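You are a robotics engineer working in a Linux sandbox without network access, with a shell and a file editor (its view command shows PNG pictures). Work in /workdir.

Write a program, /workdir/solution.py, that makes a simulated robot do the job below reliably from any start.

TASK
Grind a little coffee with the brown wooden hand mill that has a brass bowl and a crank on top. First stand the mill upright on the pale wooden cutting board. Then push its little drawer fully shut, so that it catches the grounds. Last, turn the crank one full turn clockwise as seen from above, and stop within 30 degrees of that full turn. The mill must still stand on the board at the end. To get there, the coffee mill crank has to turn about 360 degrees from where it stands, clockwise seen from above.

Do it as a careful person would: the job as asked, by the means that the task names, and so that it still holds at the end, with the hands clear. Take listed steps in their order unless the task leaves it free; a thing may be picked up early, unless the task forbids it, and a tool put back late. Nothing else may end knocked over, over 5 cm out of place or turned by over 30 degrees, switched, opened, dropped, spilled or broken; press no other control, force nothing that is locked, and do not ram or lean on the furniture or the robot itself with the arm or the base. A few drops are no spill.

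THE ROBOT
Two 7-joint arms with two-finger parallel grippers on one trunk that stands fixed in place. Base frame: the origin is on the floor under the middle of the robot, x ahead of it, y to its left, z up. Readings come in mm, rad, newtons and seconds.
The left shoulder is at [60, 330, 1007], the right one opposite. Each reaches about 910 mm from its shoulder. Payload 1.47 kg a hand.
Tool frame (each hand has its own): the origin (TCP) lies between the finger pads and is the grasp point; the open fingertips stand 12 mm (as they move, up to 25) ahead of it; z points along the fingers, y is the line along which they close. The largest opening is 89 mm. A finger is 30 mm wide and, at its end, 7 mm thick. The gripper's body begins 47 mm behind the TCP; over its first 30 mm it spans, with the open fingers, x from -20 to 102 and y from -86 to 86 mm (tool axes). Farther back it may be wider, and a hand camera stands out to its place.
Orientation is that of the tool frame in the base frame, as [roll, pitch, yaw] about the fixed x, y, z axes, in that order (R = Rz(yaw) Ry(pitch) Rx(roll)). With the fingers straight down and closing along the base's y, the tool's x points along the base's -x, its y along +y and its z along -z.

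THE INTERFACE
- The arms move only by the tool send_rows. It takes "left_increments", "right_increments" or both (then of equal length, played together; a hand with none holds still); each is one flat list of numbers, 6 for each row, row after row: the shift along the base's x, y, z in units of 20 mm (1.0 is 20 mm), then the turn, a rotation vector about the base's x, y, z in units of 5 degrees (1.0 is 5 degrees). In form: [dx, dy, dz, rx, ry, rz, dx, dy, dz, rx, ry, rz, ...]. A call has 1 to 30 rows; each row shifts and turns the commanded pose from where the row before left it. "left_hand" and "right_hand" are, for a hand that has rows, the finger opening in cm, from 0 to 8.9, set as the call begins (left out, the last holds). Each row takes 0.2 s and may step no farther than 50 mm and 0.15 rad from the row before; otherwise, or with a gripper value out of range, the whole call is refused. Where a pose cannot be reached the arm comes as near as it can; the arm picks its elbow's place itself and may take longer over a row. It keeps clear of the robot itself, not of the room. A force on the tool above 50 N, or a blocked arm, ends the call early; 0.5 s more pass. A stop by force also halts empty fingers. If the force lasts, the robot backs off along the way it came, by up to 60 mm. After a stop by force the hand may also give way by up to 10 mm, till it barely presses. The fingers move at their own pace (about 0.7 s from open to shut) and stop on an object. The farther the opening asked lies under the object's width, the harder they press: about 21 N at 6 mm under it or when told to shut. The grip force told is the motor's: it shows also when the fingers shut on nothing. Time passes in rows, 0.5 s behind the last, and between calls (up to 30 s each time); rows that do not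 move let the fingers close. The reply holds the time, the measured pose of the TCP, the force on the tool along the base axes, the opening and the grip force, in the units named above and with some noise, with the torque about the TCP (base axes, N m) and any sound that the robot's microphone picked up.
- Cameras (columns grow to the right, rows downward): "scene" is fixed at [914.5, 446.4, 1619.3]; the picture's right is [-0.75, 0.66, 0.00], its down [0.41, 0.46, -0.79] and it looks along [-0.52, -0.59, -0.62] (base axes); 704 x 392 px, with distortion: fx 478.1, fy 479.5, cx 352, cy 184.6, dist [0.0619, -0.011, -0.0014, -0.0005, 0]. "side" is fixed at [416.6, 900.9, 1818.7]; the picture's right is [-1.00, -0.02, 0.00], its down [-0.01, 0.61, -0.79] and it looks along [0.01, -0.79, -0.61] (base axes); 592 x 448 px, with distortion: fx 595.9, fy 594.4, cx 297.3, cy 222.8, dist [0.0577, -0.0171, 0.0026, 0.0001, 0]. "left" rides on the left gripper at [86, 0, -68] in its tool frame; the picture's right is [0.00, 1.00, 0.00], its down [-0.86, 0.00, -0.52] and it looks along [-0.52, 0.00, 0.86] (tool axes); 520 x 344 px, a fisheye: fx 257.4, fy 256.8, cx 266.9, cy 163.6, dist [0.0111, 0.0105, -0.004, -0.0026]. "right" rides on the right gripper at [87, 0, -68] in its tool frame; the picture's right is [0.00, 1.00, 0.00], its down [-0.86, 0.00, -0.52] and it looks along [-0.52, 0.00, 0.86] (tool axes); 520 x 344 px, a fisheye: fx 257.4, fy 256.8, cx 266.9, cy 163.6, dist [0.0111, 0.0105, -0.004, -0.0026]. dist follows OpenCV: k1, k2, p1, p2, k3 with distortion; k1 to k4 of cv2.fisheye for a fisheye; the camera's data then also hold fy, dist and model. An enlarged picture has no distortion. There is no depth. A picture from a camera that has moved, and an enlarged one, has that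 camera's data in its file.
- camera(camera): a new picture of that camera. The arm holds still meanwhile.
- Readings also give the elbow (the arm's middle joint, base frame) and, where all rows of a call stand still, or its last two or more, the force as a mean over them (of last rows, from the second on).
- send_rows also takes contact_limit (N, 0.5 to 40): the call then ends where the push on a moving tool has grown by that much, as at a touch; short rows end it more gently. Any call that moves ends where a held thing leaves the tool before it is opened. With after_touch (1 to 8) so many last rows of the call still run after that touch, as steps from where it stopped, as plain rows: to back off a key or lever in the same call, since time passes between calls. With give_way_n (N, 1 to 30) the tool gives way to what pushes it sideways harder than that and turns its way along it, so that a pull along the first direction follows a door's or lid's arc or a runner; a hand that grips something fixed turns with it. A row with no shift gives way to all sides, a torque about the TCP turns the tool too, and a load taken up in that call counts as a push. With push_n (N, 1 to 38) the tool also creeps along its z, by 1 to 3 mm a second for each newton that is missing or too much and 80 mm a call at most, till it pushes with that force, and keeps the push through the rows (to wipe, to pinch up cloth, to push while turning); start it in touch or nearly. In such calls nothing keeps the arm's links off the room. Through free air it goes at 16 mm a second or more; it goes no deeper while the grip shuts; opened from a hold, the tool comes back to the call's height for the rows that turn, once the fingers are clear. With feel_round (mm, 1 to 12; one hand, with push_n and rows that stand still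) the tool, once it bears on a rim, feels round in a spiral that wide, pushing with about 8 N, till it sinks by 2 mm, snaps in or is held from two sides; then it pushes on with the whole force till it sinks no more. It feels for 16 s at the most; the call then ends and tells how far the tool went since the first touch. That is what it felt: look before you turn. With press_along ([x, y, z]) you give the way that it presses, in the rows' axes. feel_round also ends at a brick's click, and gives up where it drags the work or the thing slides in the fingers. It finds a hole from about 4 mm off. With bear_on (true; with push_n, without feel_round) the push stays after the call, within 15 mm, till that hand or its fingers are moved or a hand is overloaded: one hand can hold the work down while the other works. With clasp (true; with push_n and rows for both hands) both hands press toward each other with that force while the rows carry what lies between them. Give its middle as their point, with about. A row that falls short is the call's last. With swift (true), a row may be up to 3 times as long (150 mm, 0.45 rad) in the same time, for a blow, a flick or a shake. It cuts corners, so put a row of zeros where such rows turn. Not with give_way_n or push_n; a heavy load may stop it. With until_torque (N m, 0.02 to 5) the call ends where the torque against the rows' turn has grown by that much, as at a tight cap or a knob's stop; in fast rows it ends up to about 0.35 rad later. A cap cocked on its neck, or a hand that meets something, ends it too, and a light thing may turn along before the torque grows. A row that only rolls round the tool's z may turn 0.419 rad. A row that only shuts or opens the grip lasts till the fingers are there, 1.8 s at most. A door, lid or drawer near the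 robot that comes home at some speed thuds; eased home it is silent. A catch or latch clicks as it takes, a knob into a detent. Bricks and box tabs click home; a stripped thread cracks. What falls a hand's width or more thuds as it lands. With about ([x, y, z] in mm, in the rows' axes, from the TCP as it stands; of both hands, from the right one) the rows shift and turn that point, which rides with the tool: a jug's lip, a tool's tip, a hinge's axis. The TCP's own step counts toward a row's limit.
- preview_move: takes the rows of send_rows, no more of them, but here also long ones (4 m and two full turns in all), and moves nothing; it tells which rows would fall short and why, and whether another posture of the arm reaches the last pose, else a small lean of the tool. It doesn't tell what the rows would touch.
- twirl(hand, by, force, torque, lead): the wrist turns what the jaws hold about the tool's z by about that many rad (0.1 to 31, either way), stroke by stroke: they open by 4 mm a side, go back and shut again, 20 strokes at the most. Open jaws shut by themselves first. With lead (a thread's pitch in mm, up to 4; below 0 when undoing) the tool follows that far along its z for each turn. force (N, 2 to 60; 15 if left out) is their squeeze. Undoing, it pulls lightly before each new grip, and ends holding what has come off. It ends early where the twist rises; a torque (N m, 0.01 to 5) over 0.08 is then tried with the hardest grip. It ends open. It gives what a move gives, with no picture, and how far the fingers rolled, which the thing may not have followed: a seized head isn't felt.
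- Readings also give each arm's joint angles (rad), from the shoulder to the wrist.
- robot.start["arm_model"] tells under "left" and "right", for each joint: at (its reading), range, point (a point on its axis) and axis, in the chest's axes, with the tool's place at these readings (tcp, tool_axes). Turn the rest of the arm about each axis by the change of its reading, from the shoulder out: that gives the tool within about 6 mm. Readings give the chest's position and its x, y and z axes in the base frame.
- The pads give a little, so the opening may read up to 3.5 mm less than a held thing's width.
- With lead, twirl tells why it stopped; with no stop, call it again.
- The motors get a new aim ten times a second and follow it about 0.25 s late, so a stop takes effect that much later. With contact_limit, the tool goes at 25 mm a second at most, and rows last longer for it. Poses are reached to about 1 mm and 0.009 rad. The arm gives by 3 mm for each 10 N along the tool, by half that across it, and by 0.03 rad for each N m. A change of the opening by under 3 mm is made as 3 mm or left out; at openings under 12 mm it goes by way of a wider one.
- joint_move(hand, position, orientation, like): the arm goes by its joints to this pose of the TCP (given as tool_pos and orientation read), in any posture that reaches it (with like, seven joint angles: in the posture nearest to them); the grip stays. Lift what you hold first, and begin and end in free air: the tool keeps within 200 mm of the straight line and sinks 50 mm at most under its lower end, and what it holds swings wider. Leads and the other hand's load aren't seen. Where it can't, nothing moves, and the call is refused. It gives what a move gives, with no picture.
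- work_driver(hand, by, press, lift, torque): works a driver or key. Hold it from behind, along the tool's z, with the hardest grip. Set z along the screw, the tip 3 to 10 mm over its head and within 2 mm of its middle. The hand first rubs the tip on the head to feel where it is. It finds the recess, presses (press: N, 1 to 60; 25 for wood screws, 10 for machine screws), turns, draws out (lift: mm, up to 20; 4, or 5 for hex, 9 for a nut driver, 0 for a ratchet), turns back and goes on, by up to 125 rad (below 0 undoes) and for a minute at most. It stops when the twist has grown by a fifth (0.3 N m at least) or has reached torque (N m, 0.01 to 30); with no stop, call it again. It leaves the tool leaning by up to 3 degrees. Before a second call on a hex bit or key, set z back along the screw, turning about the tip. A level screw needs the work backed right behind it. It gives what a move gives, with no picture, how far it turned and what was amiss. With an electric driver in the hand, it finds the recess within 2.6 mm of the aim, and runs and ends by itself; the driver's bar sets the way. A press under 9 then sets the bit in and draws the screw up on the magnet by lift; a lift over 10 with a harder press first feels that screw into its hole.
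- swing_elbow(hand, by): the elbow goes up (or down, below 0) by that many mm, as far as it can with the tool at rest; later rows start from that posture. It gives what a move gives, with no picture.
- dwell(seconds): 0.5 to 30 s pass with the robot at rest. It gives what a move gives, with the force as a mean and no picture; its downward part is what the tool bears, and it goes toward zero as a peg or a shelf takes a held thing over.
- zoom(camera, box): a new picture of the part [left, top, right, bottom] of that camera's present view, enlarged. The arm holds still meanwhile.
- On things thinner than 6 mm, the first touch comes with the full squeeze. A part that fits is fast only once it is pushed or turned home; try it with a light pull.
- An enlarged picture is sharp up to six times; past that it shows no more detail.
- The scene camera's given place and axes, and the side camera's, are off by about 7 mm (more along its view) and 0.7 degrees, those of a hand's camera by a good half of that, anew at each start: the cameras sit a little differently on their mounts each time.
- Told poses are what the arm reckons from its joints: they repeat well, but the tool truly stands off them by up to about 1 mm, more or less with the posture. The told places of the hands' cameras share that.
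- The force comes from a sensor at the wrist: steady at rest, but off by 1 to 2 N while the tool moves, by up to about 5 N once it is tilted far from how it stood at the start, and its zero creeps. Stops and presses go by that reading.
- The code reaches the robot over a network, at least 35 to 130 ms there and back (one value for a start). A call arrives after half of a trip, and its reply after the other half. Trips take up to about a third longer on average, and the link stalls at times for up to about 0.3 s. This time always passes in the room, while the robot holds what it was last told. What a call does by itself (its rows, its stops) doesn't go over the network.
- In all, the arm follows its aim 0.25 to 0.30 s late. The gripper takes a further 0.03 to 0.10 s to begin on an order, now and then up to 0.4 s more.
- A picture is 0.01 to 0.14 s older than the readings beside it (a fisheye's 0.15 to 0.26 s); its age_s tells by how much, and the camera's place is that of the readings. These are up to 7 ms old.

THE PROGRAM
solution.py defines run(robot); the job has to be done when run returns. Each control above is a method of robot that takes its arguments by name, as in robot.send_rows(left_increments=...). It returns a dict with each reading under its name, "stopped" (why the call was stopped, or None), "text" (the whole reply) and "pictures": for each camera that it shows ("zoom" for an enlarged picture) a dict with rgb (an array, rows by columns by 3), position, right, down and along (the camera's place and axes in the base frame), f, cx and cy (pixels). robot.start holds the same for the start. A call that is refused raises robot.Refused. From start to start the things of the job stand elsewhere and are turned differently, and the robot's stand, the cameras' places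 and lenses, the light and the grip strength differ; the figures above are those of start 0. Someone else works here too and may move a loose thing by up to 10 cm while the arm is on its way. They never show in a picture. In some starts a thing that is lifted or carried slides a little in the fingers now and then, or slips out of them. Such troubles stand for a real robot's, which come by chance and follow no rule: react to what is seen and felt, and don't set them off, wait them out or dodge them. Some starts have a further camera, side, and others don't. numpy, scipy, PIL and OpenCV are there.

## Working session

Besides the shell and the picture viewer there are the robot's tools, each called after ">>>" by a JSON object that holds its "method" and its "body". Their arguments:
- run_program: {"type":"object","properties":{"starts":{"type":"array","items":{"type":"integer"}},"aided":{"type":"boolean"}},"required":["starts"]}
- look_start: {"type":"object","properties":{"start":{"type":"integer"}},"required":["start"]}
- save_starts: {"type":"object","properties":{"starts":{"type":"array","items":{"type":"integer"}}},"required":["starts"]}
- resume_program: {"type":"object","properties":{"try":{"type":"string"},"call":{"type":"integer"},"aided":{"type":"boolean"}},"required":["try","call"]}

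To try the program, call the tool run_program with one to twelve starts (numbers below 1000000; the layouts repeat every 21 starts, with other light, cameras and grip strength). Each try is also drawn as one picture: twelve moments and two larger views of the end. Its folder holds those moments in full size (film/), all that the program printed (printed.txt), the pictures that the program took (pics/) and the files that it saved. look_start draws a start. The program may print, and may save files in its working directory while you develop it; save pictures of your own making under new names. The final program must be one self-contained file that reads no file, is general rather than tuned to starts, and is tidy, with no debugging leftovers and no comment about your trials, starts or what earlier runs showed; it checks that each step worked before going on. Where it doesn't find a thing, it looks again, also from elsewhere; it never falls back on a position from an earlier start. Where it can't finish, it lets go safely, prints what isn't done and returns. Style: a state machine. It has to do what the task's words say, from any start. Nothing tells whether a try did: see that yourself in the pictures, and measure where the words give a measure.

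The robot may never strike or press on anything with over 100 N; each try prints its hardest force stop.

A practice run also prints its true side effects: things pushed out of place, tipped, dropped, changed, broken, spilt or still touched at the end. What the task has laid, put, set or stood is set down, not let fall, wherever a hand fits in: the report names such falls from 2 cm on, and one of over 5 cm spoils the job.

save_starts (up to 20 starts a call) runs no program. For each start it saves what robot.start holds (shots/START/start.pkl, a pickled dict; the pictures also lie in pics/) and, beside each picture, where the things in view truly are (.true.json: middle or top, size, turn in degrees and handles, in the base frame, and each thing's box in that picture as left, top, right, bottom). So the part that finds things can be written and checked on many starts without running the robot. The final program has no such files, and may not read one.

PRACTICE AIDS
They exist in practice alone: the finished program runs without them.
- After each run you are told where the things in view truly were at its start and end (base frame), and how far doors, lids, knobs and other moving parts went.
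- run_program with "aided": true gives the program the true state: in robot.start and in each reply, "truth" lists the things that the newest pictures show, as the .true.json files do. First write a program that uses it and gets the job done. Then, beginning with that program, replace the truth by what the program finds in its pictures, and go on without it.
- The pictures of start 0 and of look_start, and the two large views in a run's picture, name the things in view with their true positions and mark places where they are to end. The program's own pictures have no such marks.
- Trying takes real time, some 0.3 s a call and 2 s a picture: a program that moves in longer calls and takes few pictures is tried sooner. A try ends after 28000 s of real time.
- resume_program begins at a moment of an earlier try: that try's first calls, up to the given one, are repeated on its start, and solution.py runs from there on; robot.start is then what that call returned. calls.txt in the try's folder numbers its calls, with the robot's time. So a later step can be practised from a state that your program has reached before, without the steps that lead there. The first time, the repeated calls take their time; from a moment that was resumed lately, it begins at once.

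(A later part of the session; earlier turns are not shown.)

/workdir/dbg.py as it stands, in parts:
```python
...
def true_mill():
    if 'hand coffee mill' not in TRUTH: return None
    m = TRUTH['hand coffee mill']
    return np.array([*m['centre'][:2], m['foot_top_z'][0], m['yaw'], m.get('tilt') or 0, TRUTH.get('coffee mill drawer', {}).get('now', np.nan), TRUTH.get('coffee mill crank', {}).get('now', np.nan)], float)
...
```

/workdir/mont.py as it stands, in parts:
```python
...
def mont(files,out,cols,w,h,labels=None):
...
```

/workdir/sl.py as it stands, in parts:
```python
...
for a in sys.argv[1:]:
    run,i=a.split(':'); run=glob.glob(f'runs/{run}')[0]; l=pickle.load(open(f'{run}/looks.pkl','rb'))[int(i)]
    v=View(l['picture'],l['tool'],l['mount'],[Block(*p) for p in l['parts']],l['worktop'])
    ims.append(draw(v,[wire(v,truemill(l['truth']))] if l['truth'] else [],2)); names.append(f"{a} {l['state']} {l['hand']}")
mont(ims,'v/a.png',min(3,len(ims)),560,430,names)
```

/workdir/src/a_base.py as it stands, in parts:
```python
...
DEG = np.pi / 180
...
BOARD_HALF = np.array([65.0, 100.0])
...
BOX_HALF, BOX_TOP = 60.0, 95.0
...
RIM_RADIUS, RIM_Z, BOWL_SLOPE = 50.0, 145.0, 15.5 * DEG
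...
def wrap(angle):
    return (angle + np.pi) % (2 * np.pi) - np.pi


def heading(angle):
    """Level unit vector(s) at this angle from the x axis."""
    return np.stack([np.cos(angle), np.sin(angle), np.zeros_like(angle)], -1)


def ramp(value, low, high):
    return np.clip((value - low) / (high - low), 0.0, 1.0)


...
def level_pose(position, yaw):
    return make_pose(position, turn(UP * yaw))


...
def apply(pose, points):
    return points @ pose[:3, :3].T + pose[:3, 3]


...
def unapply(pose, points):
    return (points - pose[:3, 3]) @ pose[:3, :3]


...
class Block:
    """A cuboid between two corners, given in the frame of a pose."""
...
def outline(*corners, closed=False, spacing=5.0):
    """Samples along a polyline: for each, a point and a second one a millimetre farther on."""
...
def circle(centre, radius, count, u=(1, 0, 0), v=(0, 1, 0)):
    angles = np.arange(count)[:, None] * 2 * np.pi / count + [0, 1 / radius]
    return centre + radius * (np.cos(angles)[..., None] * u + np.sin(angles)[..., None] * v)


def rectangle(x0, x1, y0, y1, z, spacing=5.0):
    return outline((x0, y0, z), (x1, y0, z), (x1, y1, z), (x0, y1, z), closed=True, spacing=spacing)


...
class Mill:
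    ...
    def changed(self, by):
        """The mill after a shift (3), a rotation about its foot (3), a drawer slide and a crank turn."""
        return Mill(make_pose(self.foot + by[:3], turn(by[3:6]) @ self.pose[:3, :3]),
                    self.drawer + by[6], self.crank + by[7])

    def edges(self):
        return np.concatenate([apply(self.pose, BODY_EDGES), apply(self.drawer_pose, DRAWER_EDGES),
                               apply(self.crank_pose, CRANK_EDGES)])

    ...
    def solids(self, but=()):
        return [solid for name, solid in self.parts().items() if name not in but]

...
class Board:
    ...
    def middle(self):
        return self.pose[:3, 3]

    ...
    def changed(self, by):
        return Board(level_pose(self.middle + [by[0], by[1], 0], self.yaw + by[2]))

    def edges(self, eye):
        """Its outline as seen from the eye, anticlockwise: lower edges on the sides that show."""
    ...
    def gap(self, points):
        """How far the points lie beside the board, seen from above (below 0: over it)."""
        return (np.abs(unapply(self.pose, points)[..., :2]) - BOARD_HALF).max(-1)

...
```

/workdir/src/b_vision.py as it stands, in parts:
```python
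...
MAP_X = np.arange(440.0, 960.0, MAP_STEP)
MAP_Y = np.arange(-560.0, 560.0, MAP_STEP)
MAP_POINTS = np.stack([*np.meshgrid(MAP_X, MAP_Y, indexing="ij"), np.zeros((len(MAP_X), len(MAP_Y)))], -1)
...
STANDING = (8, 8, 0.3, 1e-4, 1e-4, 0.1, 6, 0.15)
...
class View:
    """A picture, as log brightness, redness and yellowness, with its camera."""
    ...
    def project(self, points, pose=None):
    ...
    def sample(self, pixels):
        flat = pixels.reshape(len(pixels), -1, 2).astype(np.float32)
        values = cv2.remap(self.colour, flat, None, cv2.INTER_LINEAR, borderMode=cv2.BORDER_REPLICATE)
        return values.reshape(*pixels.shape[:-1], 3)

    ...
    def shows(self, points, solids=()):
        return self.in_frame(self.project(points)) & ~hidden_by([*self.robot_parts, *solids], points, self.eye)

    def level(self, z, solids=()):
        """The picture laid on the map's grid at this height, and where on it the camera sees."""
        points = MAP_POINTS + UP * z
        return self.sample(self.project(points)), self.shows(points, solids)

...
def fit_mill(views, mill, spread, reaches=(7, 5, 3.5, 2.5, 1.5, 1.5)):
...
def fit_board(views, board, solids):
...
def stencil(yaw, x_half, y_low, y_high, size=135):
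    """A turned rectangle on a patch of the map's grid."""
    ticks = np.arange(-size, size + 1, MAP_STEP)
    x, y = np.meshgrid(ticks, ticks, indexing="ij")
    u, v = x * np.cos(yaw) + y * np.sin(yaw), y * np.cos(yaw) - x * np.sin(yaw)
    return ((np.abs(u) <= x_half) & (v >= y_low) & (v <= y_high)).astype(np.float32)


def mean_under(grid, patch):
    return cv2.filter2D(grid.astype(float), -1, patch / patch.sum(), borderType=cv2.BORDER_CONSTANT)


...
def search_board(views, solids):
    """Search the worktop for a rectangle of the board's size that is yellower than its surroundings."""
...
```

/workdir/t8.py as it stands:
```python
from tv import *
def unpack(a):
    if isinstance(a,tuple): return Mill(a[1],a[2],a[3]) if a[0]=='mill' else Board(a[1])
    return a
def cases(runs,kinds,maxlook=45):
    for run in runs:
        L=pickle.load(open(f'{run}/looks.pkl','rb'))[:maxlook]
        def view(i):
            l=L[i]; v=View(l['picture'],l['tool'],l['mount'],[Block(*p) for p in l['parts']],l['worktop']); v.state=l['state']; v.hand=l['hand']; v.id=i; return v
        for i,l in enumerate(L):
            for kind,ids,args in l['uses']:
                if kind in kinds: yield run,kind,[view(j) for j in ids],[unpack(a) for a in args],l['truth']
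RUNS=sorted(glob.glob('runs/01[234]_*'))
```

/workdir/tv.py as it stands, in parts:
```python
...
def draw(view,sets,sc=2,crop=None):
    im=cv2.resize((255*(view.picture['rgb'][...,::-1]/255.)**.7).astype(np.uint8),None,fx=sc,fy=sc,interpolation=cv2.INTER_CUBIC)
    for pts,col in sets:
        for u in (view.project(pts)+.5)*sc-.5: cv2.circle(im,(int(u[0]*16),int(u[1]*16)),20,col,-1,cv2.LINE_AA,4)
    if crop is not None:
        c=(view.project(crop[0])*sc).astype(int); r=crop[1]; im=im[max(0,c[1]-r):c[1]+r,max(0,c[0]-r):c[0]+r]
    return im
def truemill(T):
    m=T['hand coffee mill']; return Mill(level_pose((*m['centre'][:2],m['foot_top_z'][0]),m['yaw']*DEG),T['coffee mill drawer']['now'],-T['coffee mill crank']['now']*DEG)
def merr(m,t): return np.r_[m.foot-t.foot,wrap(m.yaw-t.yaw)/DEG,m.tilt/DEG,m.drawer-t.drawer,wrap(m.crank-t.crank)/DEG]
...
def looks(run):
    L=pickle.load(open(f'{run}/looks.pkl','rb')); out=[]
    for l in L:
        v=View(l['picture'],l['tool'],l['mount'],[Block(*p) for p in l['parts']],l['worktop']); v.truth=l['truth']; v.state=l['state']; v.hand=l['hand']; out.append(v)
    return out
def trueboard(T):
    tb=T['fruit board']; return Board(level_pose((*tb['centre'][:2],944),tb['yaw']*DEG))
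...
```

```bash
cd /workdir; cat > t9.py <<'E'
from t8 import *
def berr(b,t): return np.r_[unapply(t.pose,b.middle)[:2],((b.yaw-t.yaw)/DEG+90)%180-90]
def one(run):
    out=[];seen=0
    for run,kind,views,(former,mill),T in cases([run],['board'],30):
        tb=trueboard(T); tmil=truemill(T)
        if views[0].state=='carry':
            seen+=1
            if seen>6: continue
        sol=(mill or tmil).solids()
        b,s=fit_board(views,tb,sol); g,gs=search_board(views,sol)
        out.append(f"{run[-7:]}:{views[-1].id} {views[0].state[:4]} d{np.linalg.norm(tmil.foot-tb.middle):.0f} loc {berr(b,tb).round(0)} {s:.2f} glob {berr(g,tb).round(0)} {gs:.2f}")
    return out
if __name__=='__main__':
    from multiprocessing import Pool
    for o in Pool(2).imap(one,RUNS):
        for l in o:
            print(l,flush=True)
E
OMP_NUM_THREADS=1 timeout 570 python t9.py > t9.txt; wc -l t9.txt; python - <<'E'
import re
for l in open('/workdir/t9.txt'):
    m=re.match(r'(\S+) (\S+) d(\d+) loc \[(.*?)\] (\S+) glob \[(.*?)\] (\S+)',l)
    le=[abs(float(x)) for x in m[4].split()]; ge=[abs(float(x)) for x in m[6].split()]
    if max(le)>4 or max(ge)>4 or float(m[5])<0.55: print(re.sub(r' +',' ',l.strip()))
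E
```

```text
173 t9.txt
_start0:14 carr d204 loc [-3. -0. 1.] 0.83 glob [-107. 135. -39.] 0.15
_start0:16 carr d84 loc [-5. 3. 2.] 0.80 glob [-16. 57. 63.] 0.22
_start0:18 carr d11 loc [-1. 0. -0.] 0.47 glob [-1. 4. 0.] 0.54
_start0:20 carr d13 loc [-0. 0. -0.] 0.48 glob [-0. 0. -0.] 0.45
_start0:21 insp d4 loc [ 0. 1. -1.] 0.77 glob [ 37. 37. -89.] 0.57
_start0:27 insp d5 loc [ 1. -0. -0.] 0.79 glob [ 38. 39. -88.] 0.71
_start1:8 carr d81 loc [-3. -2. -1.] 1.00 glob [ 13. -58. -89.] 0.05
_start1:17 insp d4 loc [-1. 1. -0.] 0.87 glob [-42. -55. -78.] 0.19
start12:20 carr d11 loc [-1. 0. 1.] 0.94 glob [11. 30. 62.] 0.08
start12:21 insp d2 loc [ 1. -1. 0.] 0.94 glob [ 4. -0. -54.] 0.32
start12:26 insp d4 loc [ 2. -1. 0.] 0.94 glob [-27. 35. -80.] 0.20
_start2:14 carr d208 loc [ 3. -0. -0.] 0.73 glob [-84. 174. -58.] 0.13
_start2:16 carr d84 loc [ 0. -3. 2.] 0.80 glob [-33. 65. -81.] 0.22
_start2:18 carr d14 loc [ 2. -0. 0.] 0.56 glob [-6. -4. -6.] 0.35
_start3:11 insp d4 loc [ 1. 0. -0.] 0.90 glob [ 15. -11. -51.] 0.17
_start4:12 carr d12 loc [-1. 1. -1.] 0.50 glob [-1. 1. -1.] 0.51
_start4:16 carr d13 loc [-1. 1. -1.] 0.53 glob [-1. 1. -1.] 0.53
_start4:21 insp d1 loc [-0. 3. -1.] 0.95 glob [-0. 8. -1.] 0.81
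_start4:26 insp d1 loc [-0. -0. -0.] 0.91 glob [ 34. -54. 90.] 0.34
_start5:6 carr d363 loc [1. 5. 0.] 0.70 glob [1. 5. 0.] 0.67
_start5:12 carr d286 loc [2. 0. 1.] 0.76 glob [ 96. -237. 41.] 0.34
_start5:14 carr d169 loc [ 3. -7. 0.] 0.74 glob [12. -8. 10.] 0.42
_start5:19 insp d4 loc [ 2. 5. -0.] 0.96 glob [ 2. 5. -0.] 0.94
_start8:11 insp d6 loc [1. 2. 0.] 0.94 glob [ 33. 3. -90.] 0.00
_start8:16 insp d6 loc [3. 1. 0.] 0.96 glob [36. 0. 89.] 0.04
_start8:17 insp d6 loc [-1. -1. 1.] 0.98 glob [-7. 29. 4.] 0.30
_start9:14 carr d241 loc [-4. -4. -0.] 0.96 glob [ 44. -202. 44.] 0.05
_start9:16 carr d122 loc [-6. -2. -1.] 0.93 glob [ 12. -97. 59.] 0.13
_start9:23 insp d1 loc [ 2. 1. -1.] 0.78 glob [-34. -33. 88.] 0.77
start14:1 surv d265 loc [-3. 1. -0.] 0.51 glob [-3. 1. 0.] 0.51
start14:12 carr d12 loc [-1. -0. 0.] 0.54 glob [-1. -0. 0.] 0.53
start15:6 carr d257 loc [ 0. -1. -1.] 0.58 glob [ 1. -12. -2.] 0.67
start15:8 carr d129 loc [ 0. -2. 0.] 0.55 glob [ -21. -535. -74.] 0.67
start15:13 insp d4 loc [ 2. 1. -0.] 0.87 glob [-33. -33. 89.] 0.70
start16:14 carr d156 loc [ 8. -2. -2.] 0.75 glob [ 8. -2. -2.] 0.72
start16:16 carr d26 loc [-0. -1. 1.] 0.66 glob [10. -0. 0.] 0.46
start17:6 carr d272 loc [ 9. -1. 0.] 0.75 glob [ 9. -1. 0.] 0.75
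start17:8 carr d164 loc [8. 1. 2.] 0.65 glob [ 9. 15. 0.] 0.41
start17:10 carr d18 loc [ 2. -0. -0.] 0.71 glob [ 3. -28. -0.] 0.38
start17:12 carr d9 loc [2. 0. 0.] 0.74 glob [ 2. -35. -0.] 0.39
start17:13 insp d2 loc [-2. 1. -0.] 0.69 glob [ 41. -50. 80.] 0.26
start17:18 insp d2 loc [ 1. -1. -0.] 1.00 glob [ 3. -38. 1.] 0.12
start17:19 insp d2 loc [-1. 0. -0.] 0.75 glob [ 35. -57. 87.] 0.34
start17:29 insp d6 loc [-3. 1. -0.] 0.78 glob [ 31. -30. -88.] 0.51
start18:14 carr d244 loc [2. 0. 0.] 0.89 glob [-35. 209. 24.] 0.19
start18:16 carr d122 loc [-1. 2. 2.] 0.84 glob [125. 530. -79.] 0.64
start18:18 carr d14 loc [ 1. -5. -0.] 0.87 glob [ 1. -5. -0.] 0.87
start19:8 carr d129 loc [-5. -0. -0.] 0.79 glob [-5. -1. -0.] 0.78
start20:6 carr d243 loc [4. 1. 0.] 0.72 glob [-35. -33. 90.] 0.57
start20:8 carr d120 loc [2. 2. 0.] 0.59 glob [-74. -6. 67.] 0.21
```

```bash
cd /workdir; cat > sb.py <<'E'
# sb.py RUN:idx ... : looks with true board outline, and yellowness
from t8 import *
ims=[];names=[]
for a in sys.argv[1:]:
    run,i=a.split(':'); run=glob.glob(f'runs/{run}')[0]; l=pickle.load(open(f'{run}/looks.pkl','rb'))[int(i)]
    v=View(l['picture'],l['tool'],l['mount'],[Block(*p) for p in l['parts']],l['worktop'])
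    b=trueboard(l['truth']); e=b.edges(v.eye)[::3,0]
    ims.append(draw(v,[(e[v.shows(e,truemill(l['truth']).solids())],(0,0,255))],1)); names.append(f"{a} {l['state']} {l['hand']}")
    c=cv2.GaussianBlur(v.colour-v.worktop,(0,0),1.5)
    ims.append(cv2.applyColorMap(np.clip(128+c[...,2]*600,0,255).astype(np.uint8),cv2.COLORMAP_JET)); names.append('yellow')
mont(ims,'v/a.png',4,440,300,names)
E
python sb.py 012_start0:14 012_start0:21 014_start15:8 014_start15:13 014_start17:8 014_start14:1 014_start20:6 013_start9:23
```

```text
(no output)
```

View /workdir/v/a.png

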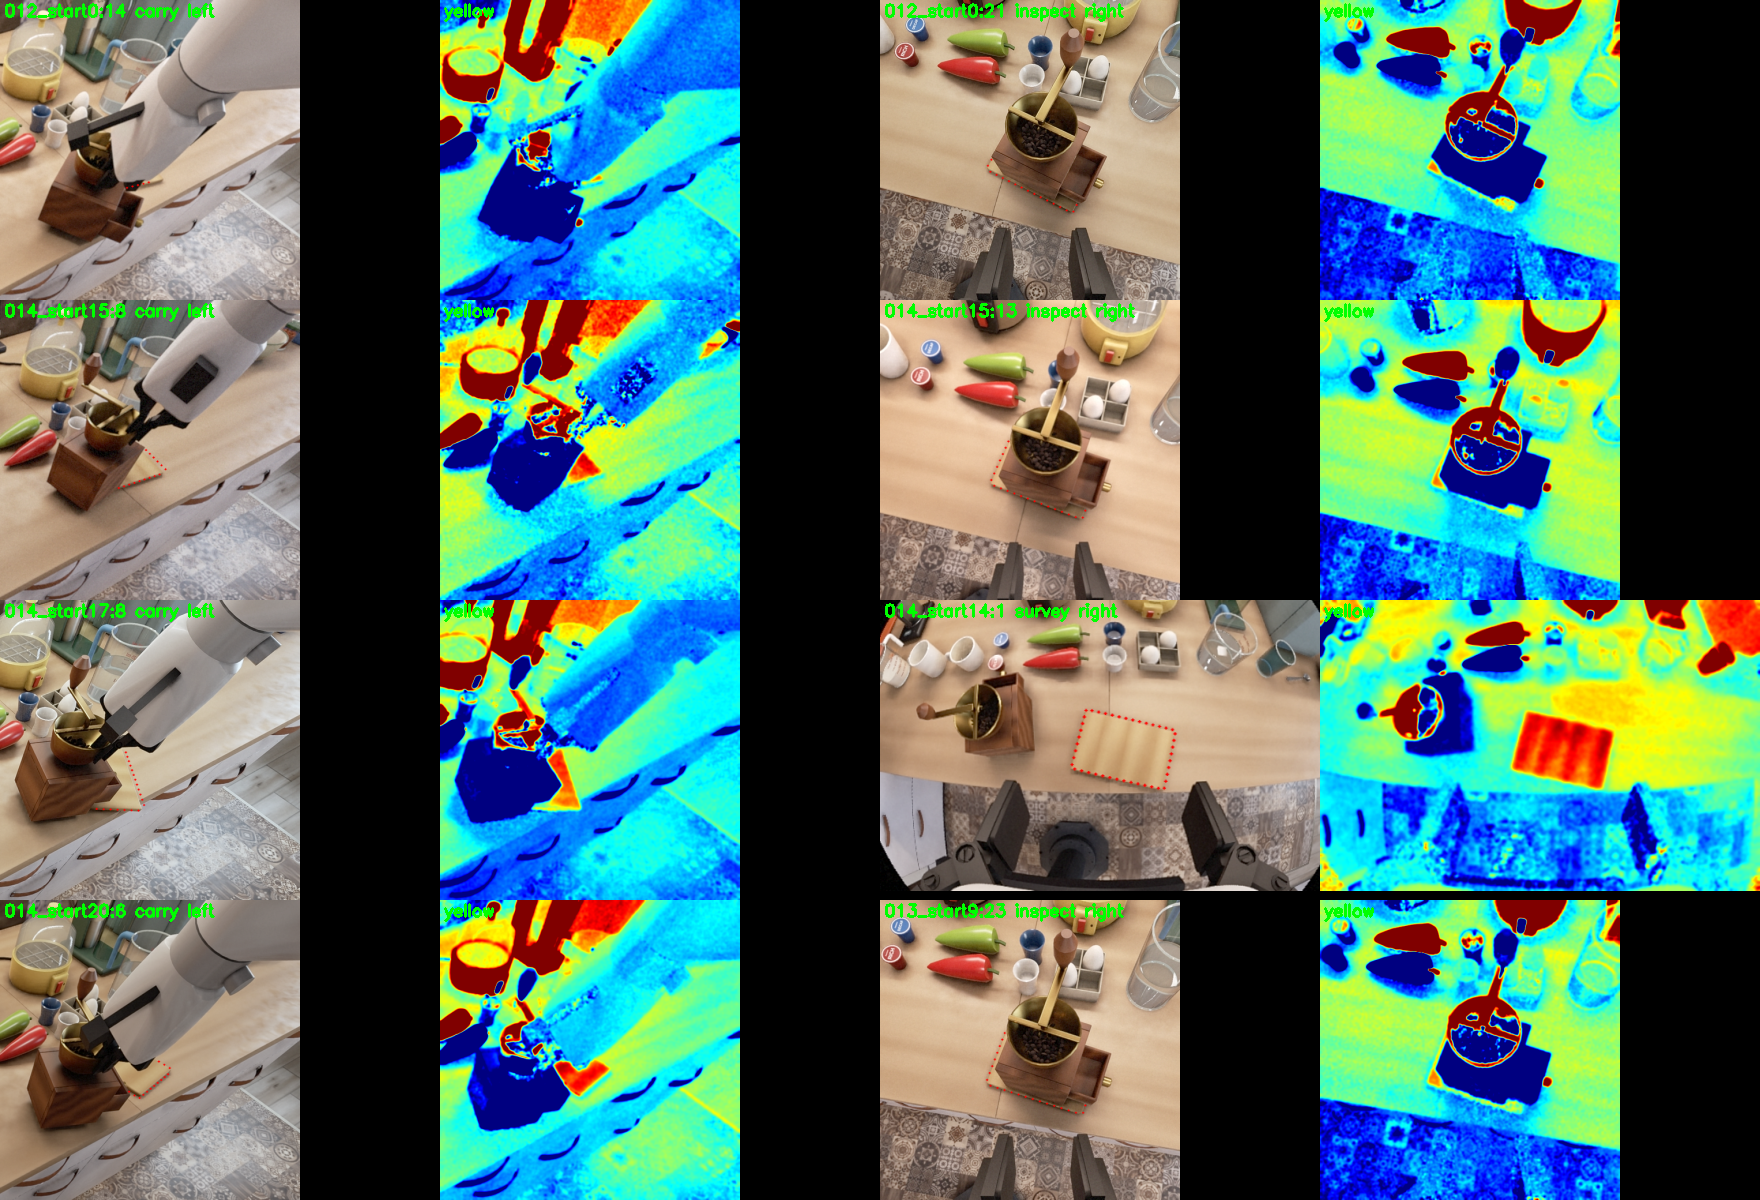

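```bash
cd /workdir; cat > t10.py <<'E'
from t8 import *
import matplotlib
E
python -c "import matplotlib" 2>&1 | tail -1
cat > t10.py <<'E'
from t8 import *
D=[]
for run in RUNS:
    seen=0
    for run,kind,views,(former,mill),T in cases([run],['board'],30):
        if views[0].state=='carry':
            seen+=1
            if seen>6: continue
        tb=trueboard(T); sol=(mill or truemill(T)).solids()
        maps=[]
        for v in views:
            c,s=v.level(944,sol); maps.append(((c-v.worktop).astype(np.float16),s,v.hand))
        D.append((run[-7:],views[-1].id,views[0].state,tb.pose,truemill(T).pose,maps))
pickle.dump(D,open('bmaps.pkl','wb'))
im=np.full((600,1800,3),255,np.uint8)
for k,st in enumerate(('survey','carry','inspect')):
    for run,i,state,bp,mp,maps in D:
        if state!=st: continue
        g=Board(bp).gap(MAP_POINTS)
        for c,s,h in maps:
            s=ndimage.binary_erosion(s,iterations=2)
            for mask,col in ((s&(g>10)&(g<60),(255,0,0)),(s&(g<-4),(0,0,255))):
                p=c[mask].astype(float); p=p[np.random.rand(len(p))<(0.02 if col[0] else 0.1 if st!='inspect' else .5)]
                x=(450+p[:,0]*250).astype(int); y=(350-p[:,2]*800).astype(int); ok=(x>=0)&(x<600)&(y>=0)&(y<600)
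                im[y[ok],x[ok]+600*k]=col
    cv2.line(im,(600*k,350),(600*k+600,350),(0,0,0)); cv2.line(im,(600*k+450,0),(600*k+450,600),(0,0,0)); cv2.line(im,(600*k,270),(600*k+600,270),(0,160,0)); cv2.line(im,(600*k+200,0),(600*k+200,600),(0,160,0))
cv2.imwrite('v/a.png',im)
E
OMP_NUM_THREADS=1 python t10.py
```

```text
ModuleNotFoundError: No module named 'matplotlib'
```

View /workdir/v/a.png

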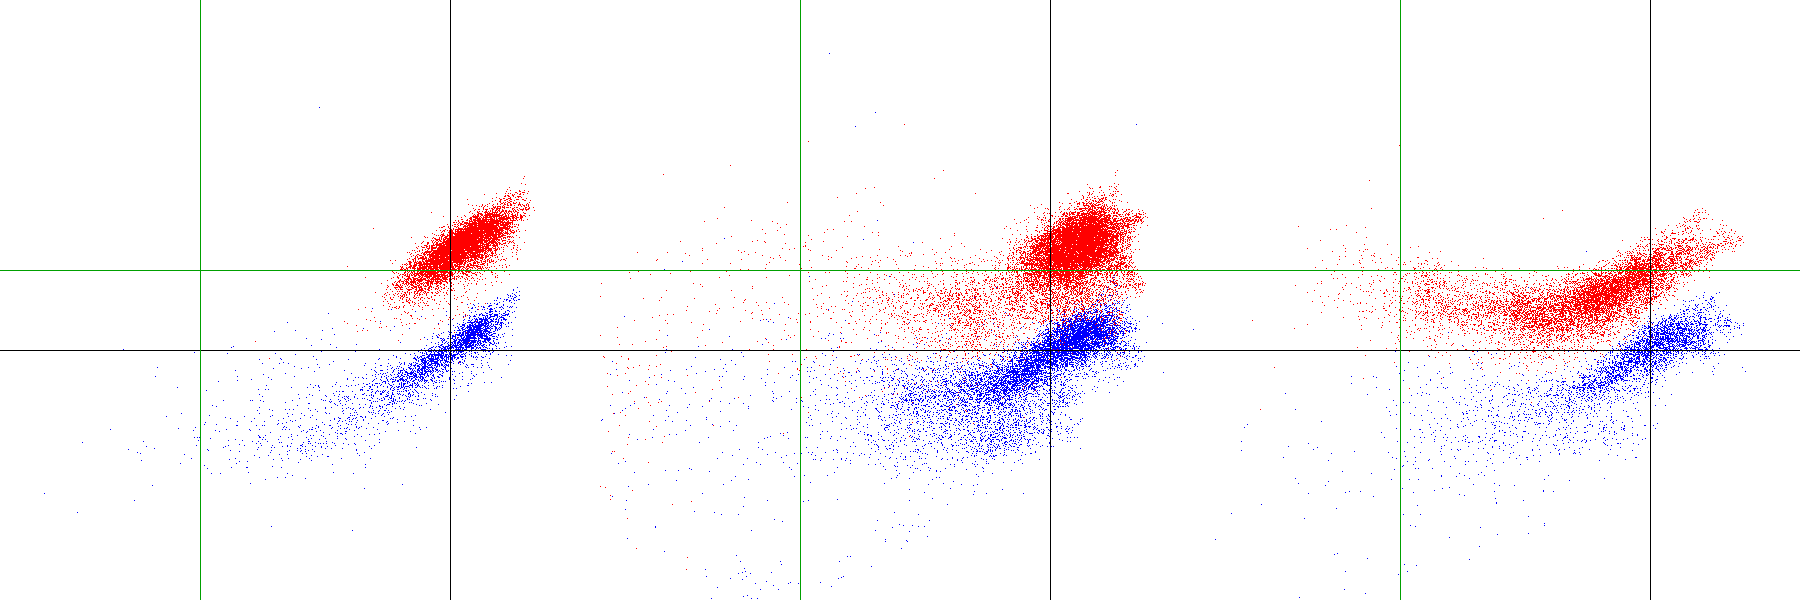

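```bash
cd /workdir; cat > t11.py <<'E'
from t8 import *
D=pickle.load(open('bmaps.pkl','rb'))
def evid(maps):
    total,count=0.,0.
    for c,seen,h in maps:
        c=c.astype(np.float32)
        seen=ndimage.binary_erosion(seen,iterations=2)
        pale=(c[...,0]>-1.0)&(np.abs(c[...,1]+0.0)<0.15)&(np.abs(c[...,2]-0.05)<0.25)
        ex=c[...,2]-0.15*np.maximum(c[...,0],-0.4)
        total,count=total+seen*pale*(2*ramp(ex,0.02,0.09)-1),count+seen*pale
    return total/np.maximum(count,1)
YAWS=np.arange(0,180,3)*DEG
def scores(e):
    x,y=BOARD_HALF; out=[]
    for yaw in YAWS:
        inside=stencil(yaw,x,-y,y,150); around=stencil(yaw,x+25,-y-25,y+25,150)-inside
        out.append(mean_under(e,inside)-0.5*mean_under(np.maximum(e,0),around))
    return np.array(out)
def berr(b,t): return np.r_[unapply(t.pose,b.middle)[:2],((b.yaw-t.yaw)/DEG+90)%180-90]
def pick(S,former):
    d=np.hypot(MAP_POINTS[...,0]-former.middle[0],MAP_POINTS[...,1]-former.middle[1])
    tw=np.abs(wrap(2*(YAWS-former.yaw))/2)
    away=d+100*tw[:,None,None]
    P=S-away/4000
    k,i,j=np.unravel_index(P.argmax(),P.shape)
    return Board(level_pose((MAP_X[i],MAP_Y[j],944),YAWS[k])),P.max()-P[away<9].max()
def one(d):
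    run,i,state,bp,mp,maps=d; tb=Board(bp); S=scores(evid(maps))
    k,a,b=np.unravel_index(S.argmax(),S.shape); g=Board(level_pose((MAP_X[a],MAP_Y[b],944),YAWS[k]))
    rng=np.random.default_rng(i)
    n,gain=pick(S,tb); res=[]
    for r in (25,50,90):
        f=tb.changed(np.r_[heading(rng.uniform(0,6.28))[:2]*r,rng.normal()*0.15]); n2,g2=pick(S,f); res.append((g2,np.abs(berr(n2,tb)).max()))
    return run,i,state,np.linalg.norm(mp[:3,3]-bp[:3,3]),S.max(),np.abs(berr(g,tb)).max(),gain,np.abs(berr(n,tb)).max(),res
if __name__=='__main__':
    from multiprocessing import Pool
    R=Pool(2).map(one,D); pickle.dump(R,open('r11.pkl','wb'))
    for st in ('survey','carry','inspect'):
        Q=[r for r in R if r[2]==st]
        print(st,len(Q),'score',np.percentile([r[4] for r in Q],[0,10,50,100]),'globerr',np.percentile([r[5] for r in Q],[50,90,100]),'false gain',np.percentile([r[6] for r in Q],[50,90,100])*100,'err',np.percentile([r[7] for r in Q],[50,90,100]))
        for k in range(3): print('   moved',k,'gain',np.percentile([r[8][k][0] for r in Q],[0,10,25,50])*100,'err',np.percentile([r[8][k][1] for r in Q],[50,75,90,100]))
E
time OMP_NUM_THREADS=1 python t11.py
```

```text
survey 20 score [0.85 0.89 0.94 0.96] globerr [2.   3.9  5.71] false gain [0. 0. 0.] err [2.   3.18 4.65]
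   moved 0 gain [23.69 24.47 26.43 29.91] err [2.   2.42 3.9  5.71]
   moved 1 gain [46.05 59.36 64.14 72.06] err [2.   2.42 3.9  5.71]
   moved 2 gain [ 82.71  89.24  93.35 105.2 ] err [2.   2.42 3.9  5.71]
carry 98 score [0.   0.08 0.25 0.98] globerr [  3.66 111.87 637.45] false gain [0.   1.31 4.42] err [ 3.39  8.09 12.47]
   moved 0 gain [ 0.    3.87  8.9  17.1 ] err [  3.47   6.87   9.85 107.31]
   moved 1 gain [ 1.62 12.78 18.63 33.79] err [  3.55   6.87  10.14 496.33]
   moved 2 gain [ 0.71 28.02 44.85 62.48] err [  3.64   6.92  10.09 188.05]
inspect 55 score [0.02 0.03 0.13 0.25] globerr [  2.16   3.6  560.19] false gain [0.  0.  0.5] err [2.13 3.6  7.21]
   moved 0 gain [ 0.49  6.01  9.99 12.36] err [2.16 2.79 3.83 7.21]
   moved 1 gain [12.06 15.16 21.2  25.69] err [2.16 2.84 3.83 7.21]
   moved 2 gain [16.14 24.07 29.46 40.47] err [2.16 2.83 3.98 8.79]
real	1m9.380s
user	1m59.978s
sys	0m10.326s
```

```bash
cd /workdir
cat > t12.py <<'E'
from t8 import *
h=BOX_HALF-5
INSET=np.concatenate([rectangle(-h,h,-h,h,BOX_TOP-4,8),rectangle(-h,h,-h,h,6,8),*[outline((x,y,6),(x,y,BOX_TOP-4),spacing=8) for x in (-h,h) for y in (-h,h)],circle((0,0,RIM_Z-3),RIM_RADIUS-5,32)])[:,0]
def solidity(views,m,like=mill_likeness):
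    P=apply(m.pose,INSET)
    vals=np.concatenate([like(v.sample(v.project(P))-v.worktop)[v.shows(P)] for v in views])
    return float((vals>0.3).mean()) if len(vals) else 0
def one(run):
    out=[]
    for run,kind,views,args,T in cases([run],['confirm','find'],36):
        t=truemill(T)
        if (T['hand coffee mill'].get('tilt') or 0)>2: continue
        rng=np.random.default_rng(views[-1].id)
        for r in (0,14,25,50,90):
            d=heading(rng.uniform(0,6.28))*r
            m0=t.changed(np.r_[d,0,0,rng.normal()*0.15*(r>0),0,0]); m,s=fit_mill(views,m0,STANDING)
            e=merr(m,t); out.append((run[-7:],views[-1].id,views[0].state,len(views),views[0].picture.get('model'),r,np.linalg.norm(e[:2]),abs(e[3]),s,solidity(views,m)))
    return out
if __name__=='__main__':
    from multiprocessing import Pool
    R=sum(Pool(2).map(one,RUNS),[]); pickle.dump(R,open('r12.pkl','wb'))
E
time OMP_NUM_THREADS=1 timeout 570 python t12.py; cat > p12.py <<'E'
import pickle,numpy as np,cv2
R=pickle.load(open('r12.pkl','rb')); print(len(R))
im=np.full((700,1600,3),255,np.uint8)
for r in R:
    e=r[6]+r[7]
    col=(0,170,0) if e<8 else (0,160,255) if e<16 else (0,0,255)
    k=0 if r[4]=='fisheye' else 1
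    cv2.circle(im,(int(20+r[8]*750+800*k),int(680-r[9]*660)),2,col,-1)
for k in (0,1):
    for t in np.arange(0,1.01,.1): cv2.line(im,(int(20+t*750+800*k),0),(int(20+t*750+800*k),700),(200,200,200)); cv2.line(im,(0,int(680-t*660)),(1600,int(680-t*660)),(200,200,200))
cv2.imwrite('v/a.png',im)
E
python p12.py
```

```text
1600
real	0m58.099s
user	1m44.291s
sys	0m1.184s
```

View /workdir/v/a.png

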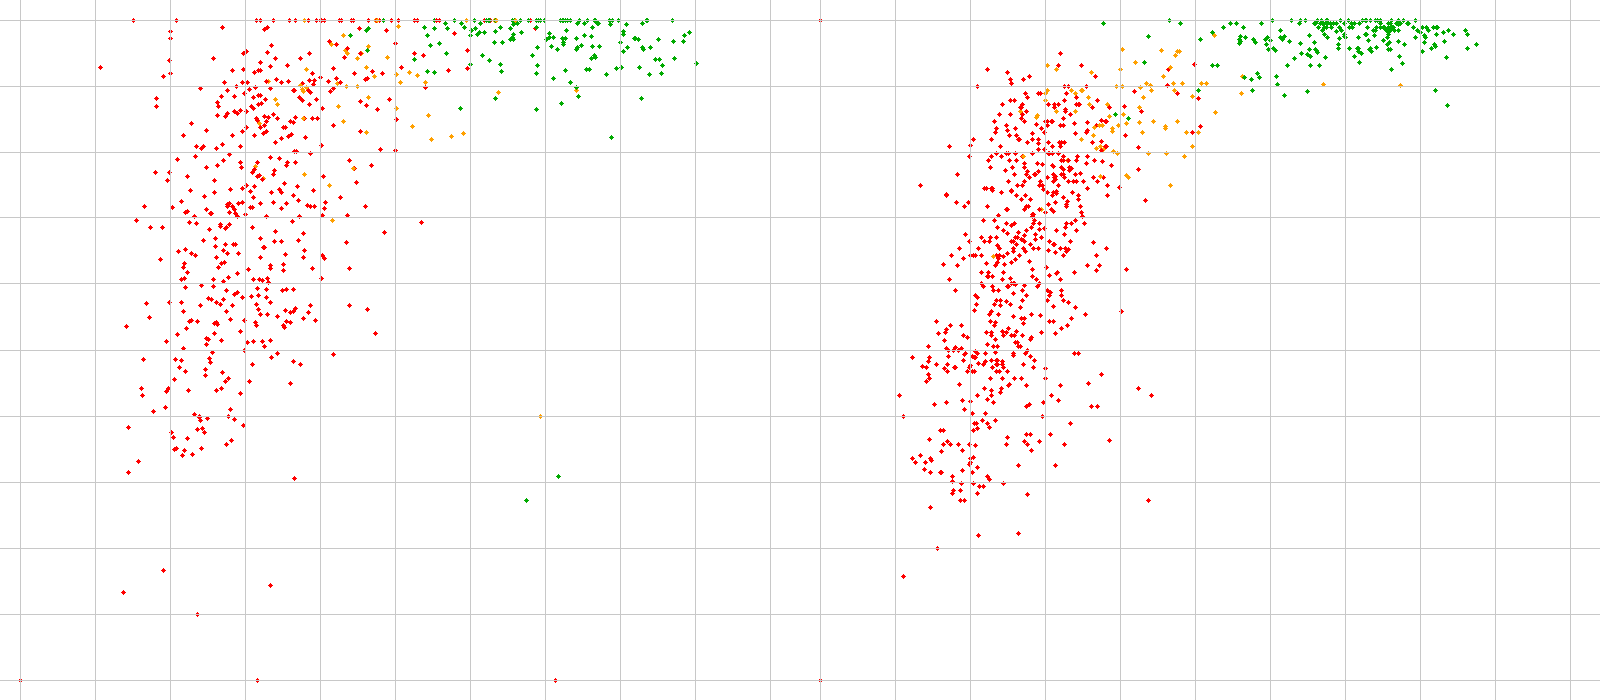

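```bash
cd /workdir; python - <<'E'
import pickle,numpy as np
from collections import Counter
R=pickle.load(open('r12.pkl','rb'))
print('good, low:')
for r in R:
    if r[5]==0 and (r[8]+r[9]<1.5 or r[6]+r[7]>7): print(r[0],r[1],r[2],r[3],r[4],'e %.0f %.0f s %.2f %.2f'%r[6:])
print('bad, high:')
c=Counter((r[2],r[3],r[4]) for r in R if r[5]>0 and r[6]+r[7]>14 and r[8]+r[9]>1.42); print(c)
print(Counter((r[2],r[3],r[4]) for r in R if r[5]>0 and r[6]+r[7]>14))
E
```

```text
good, low:
_start0 30 turn_crank 2 None e 1 1 s 0.58 0.91
_start0 32 turn_crank 2 None e 1 1 s 0.59 0.91
start11 15 brace 1 fisheye e 1 1 s 0.59 0.87
start12 25 shut_drawer 1 fisheye e 5 3 s 0.55 1.00
start12 27 turn_crank 1 fisheye e 0 0 s 0.72 0.31
_start2 32 turn_crank 2 None e 8 0 s 0.77 0.90
_start5 22 shut_drawer 1 fisheye e 1 1 s 0.48 1.00
_start6 21 turn_crank 1 fisheye e 1 0 s 0.68 0.27
_start9 28 inspect 1 None e 1 1 s 0.48 0.99
start14 23 turn_crank 2 None e 2 0 s 0.51 0.97
start15 15 brace 1 fisheye e 1 0 s 0.54 0.92
start15 24 turn_crank 2 None e 1 0 s 0.57 0.91
start15 28 turn_crank 2 None e 0 0 s 0.50 0.89
start18 22 shut_drawer 1 fisheye e 7 3 s 0.66 1.00
bad, high:
Counter({('shut_drawer', 1, 'fisheye'): 27, ('reach', 1, 'fisheye'): 2, ('brace', 1, 'fisheye'): 2, ('turn_crank', 2, None): 1})
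Counter({('inspect', 1, None): 256, ('reach', 1, 'fisheye'): 189, ('turn_crank', 2, None): 175, ('shut_drawer', 1, 'fisheye'): 124, ('reach', 1, None): 109, ('survey', 2, 'fisheye'): 76, ('brace', 1, 'fisheye'): 64, ('brace', 1, None): 60, ('turn_crank', 1, None): 47, ('turn_crank', 2, 'fisheye'): 33, ('turn_crank', 1, 'fisheye'): 11, ('shut_drawer', 1, None): 4})
```

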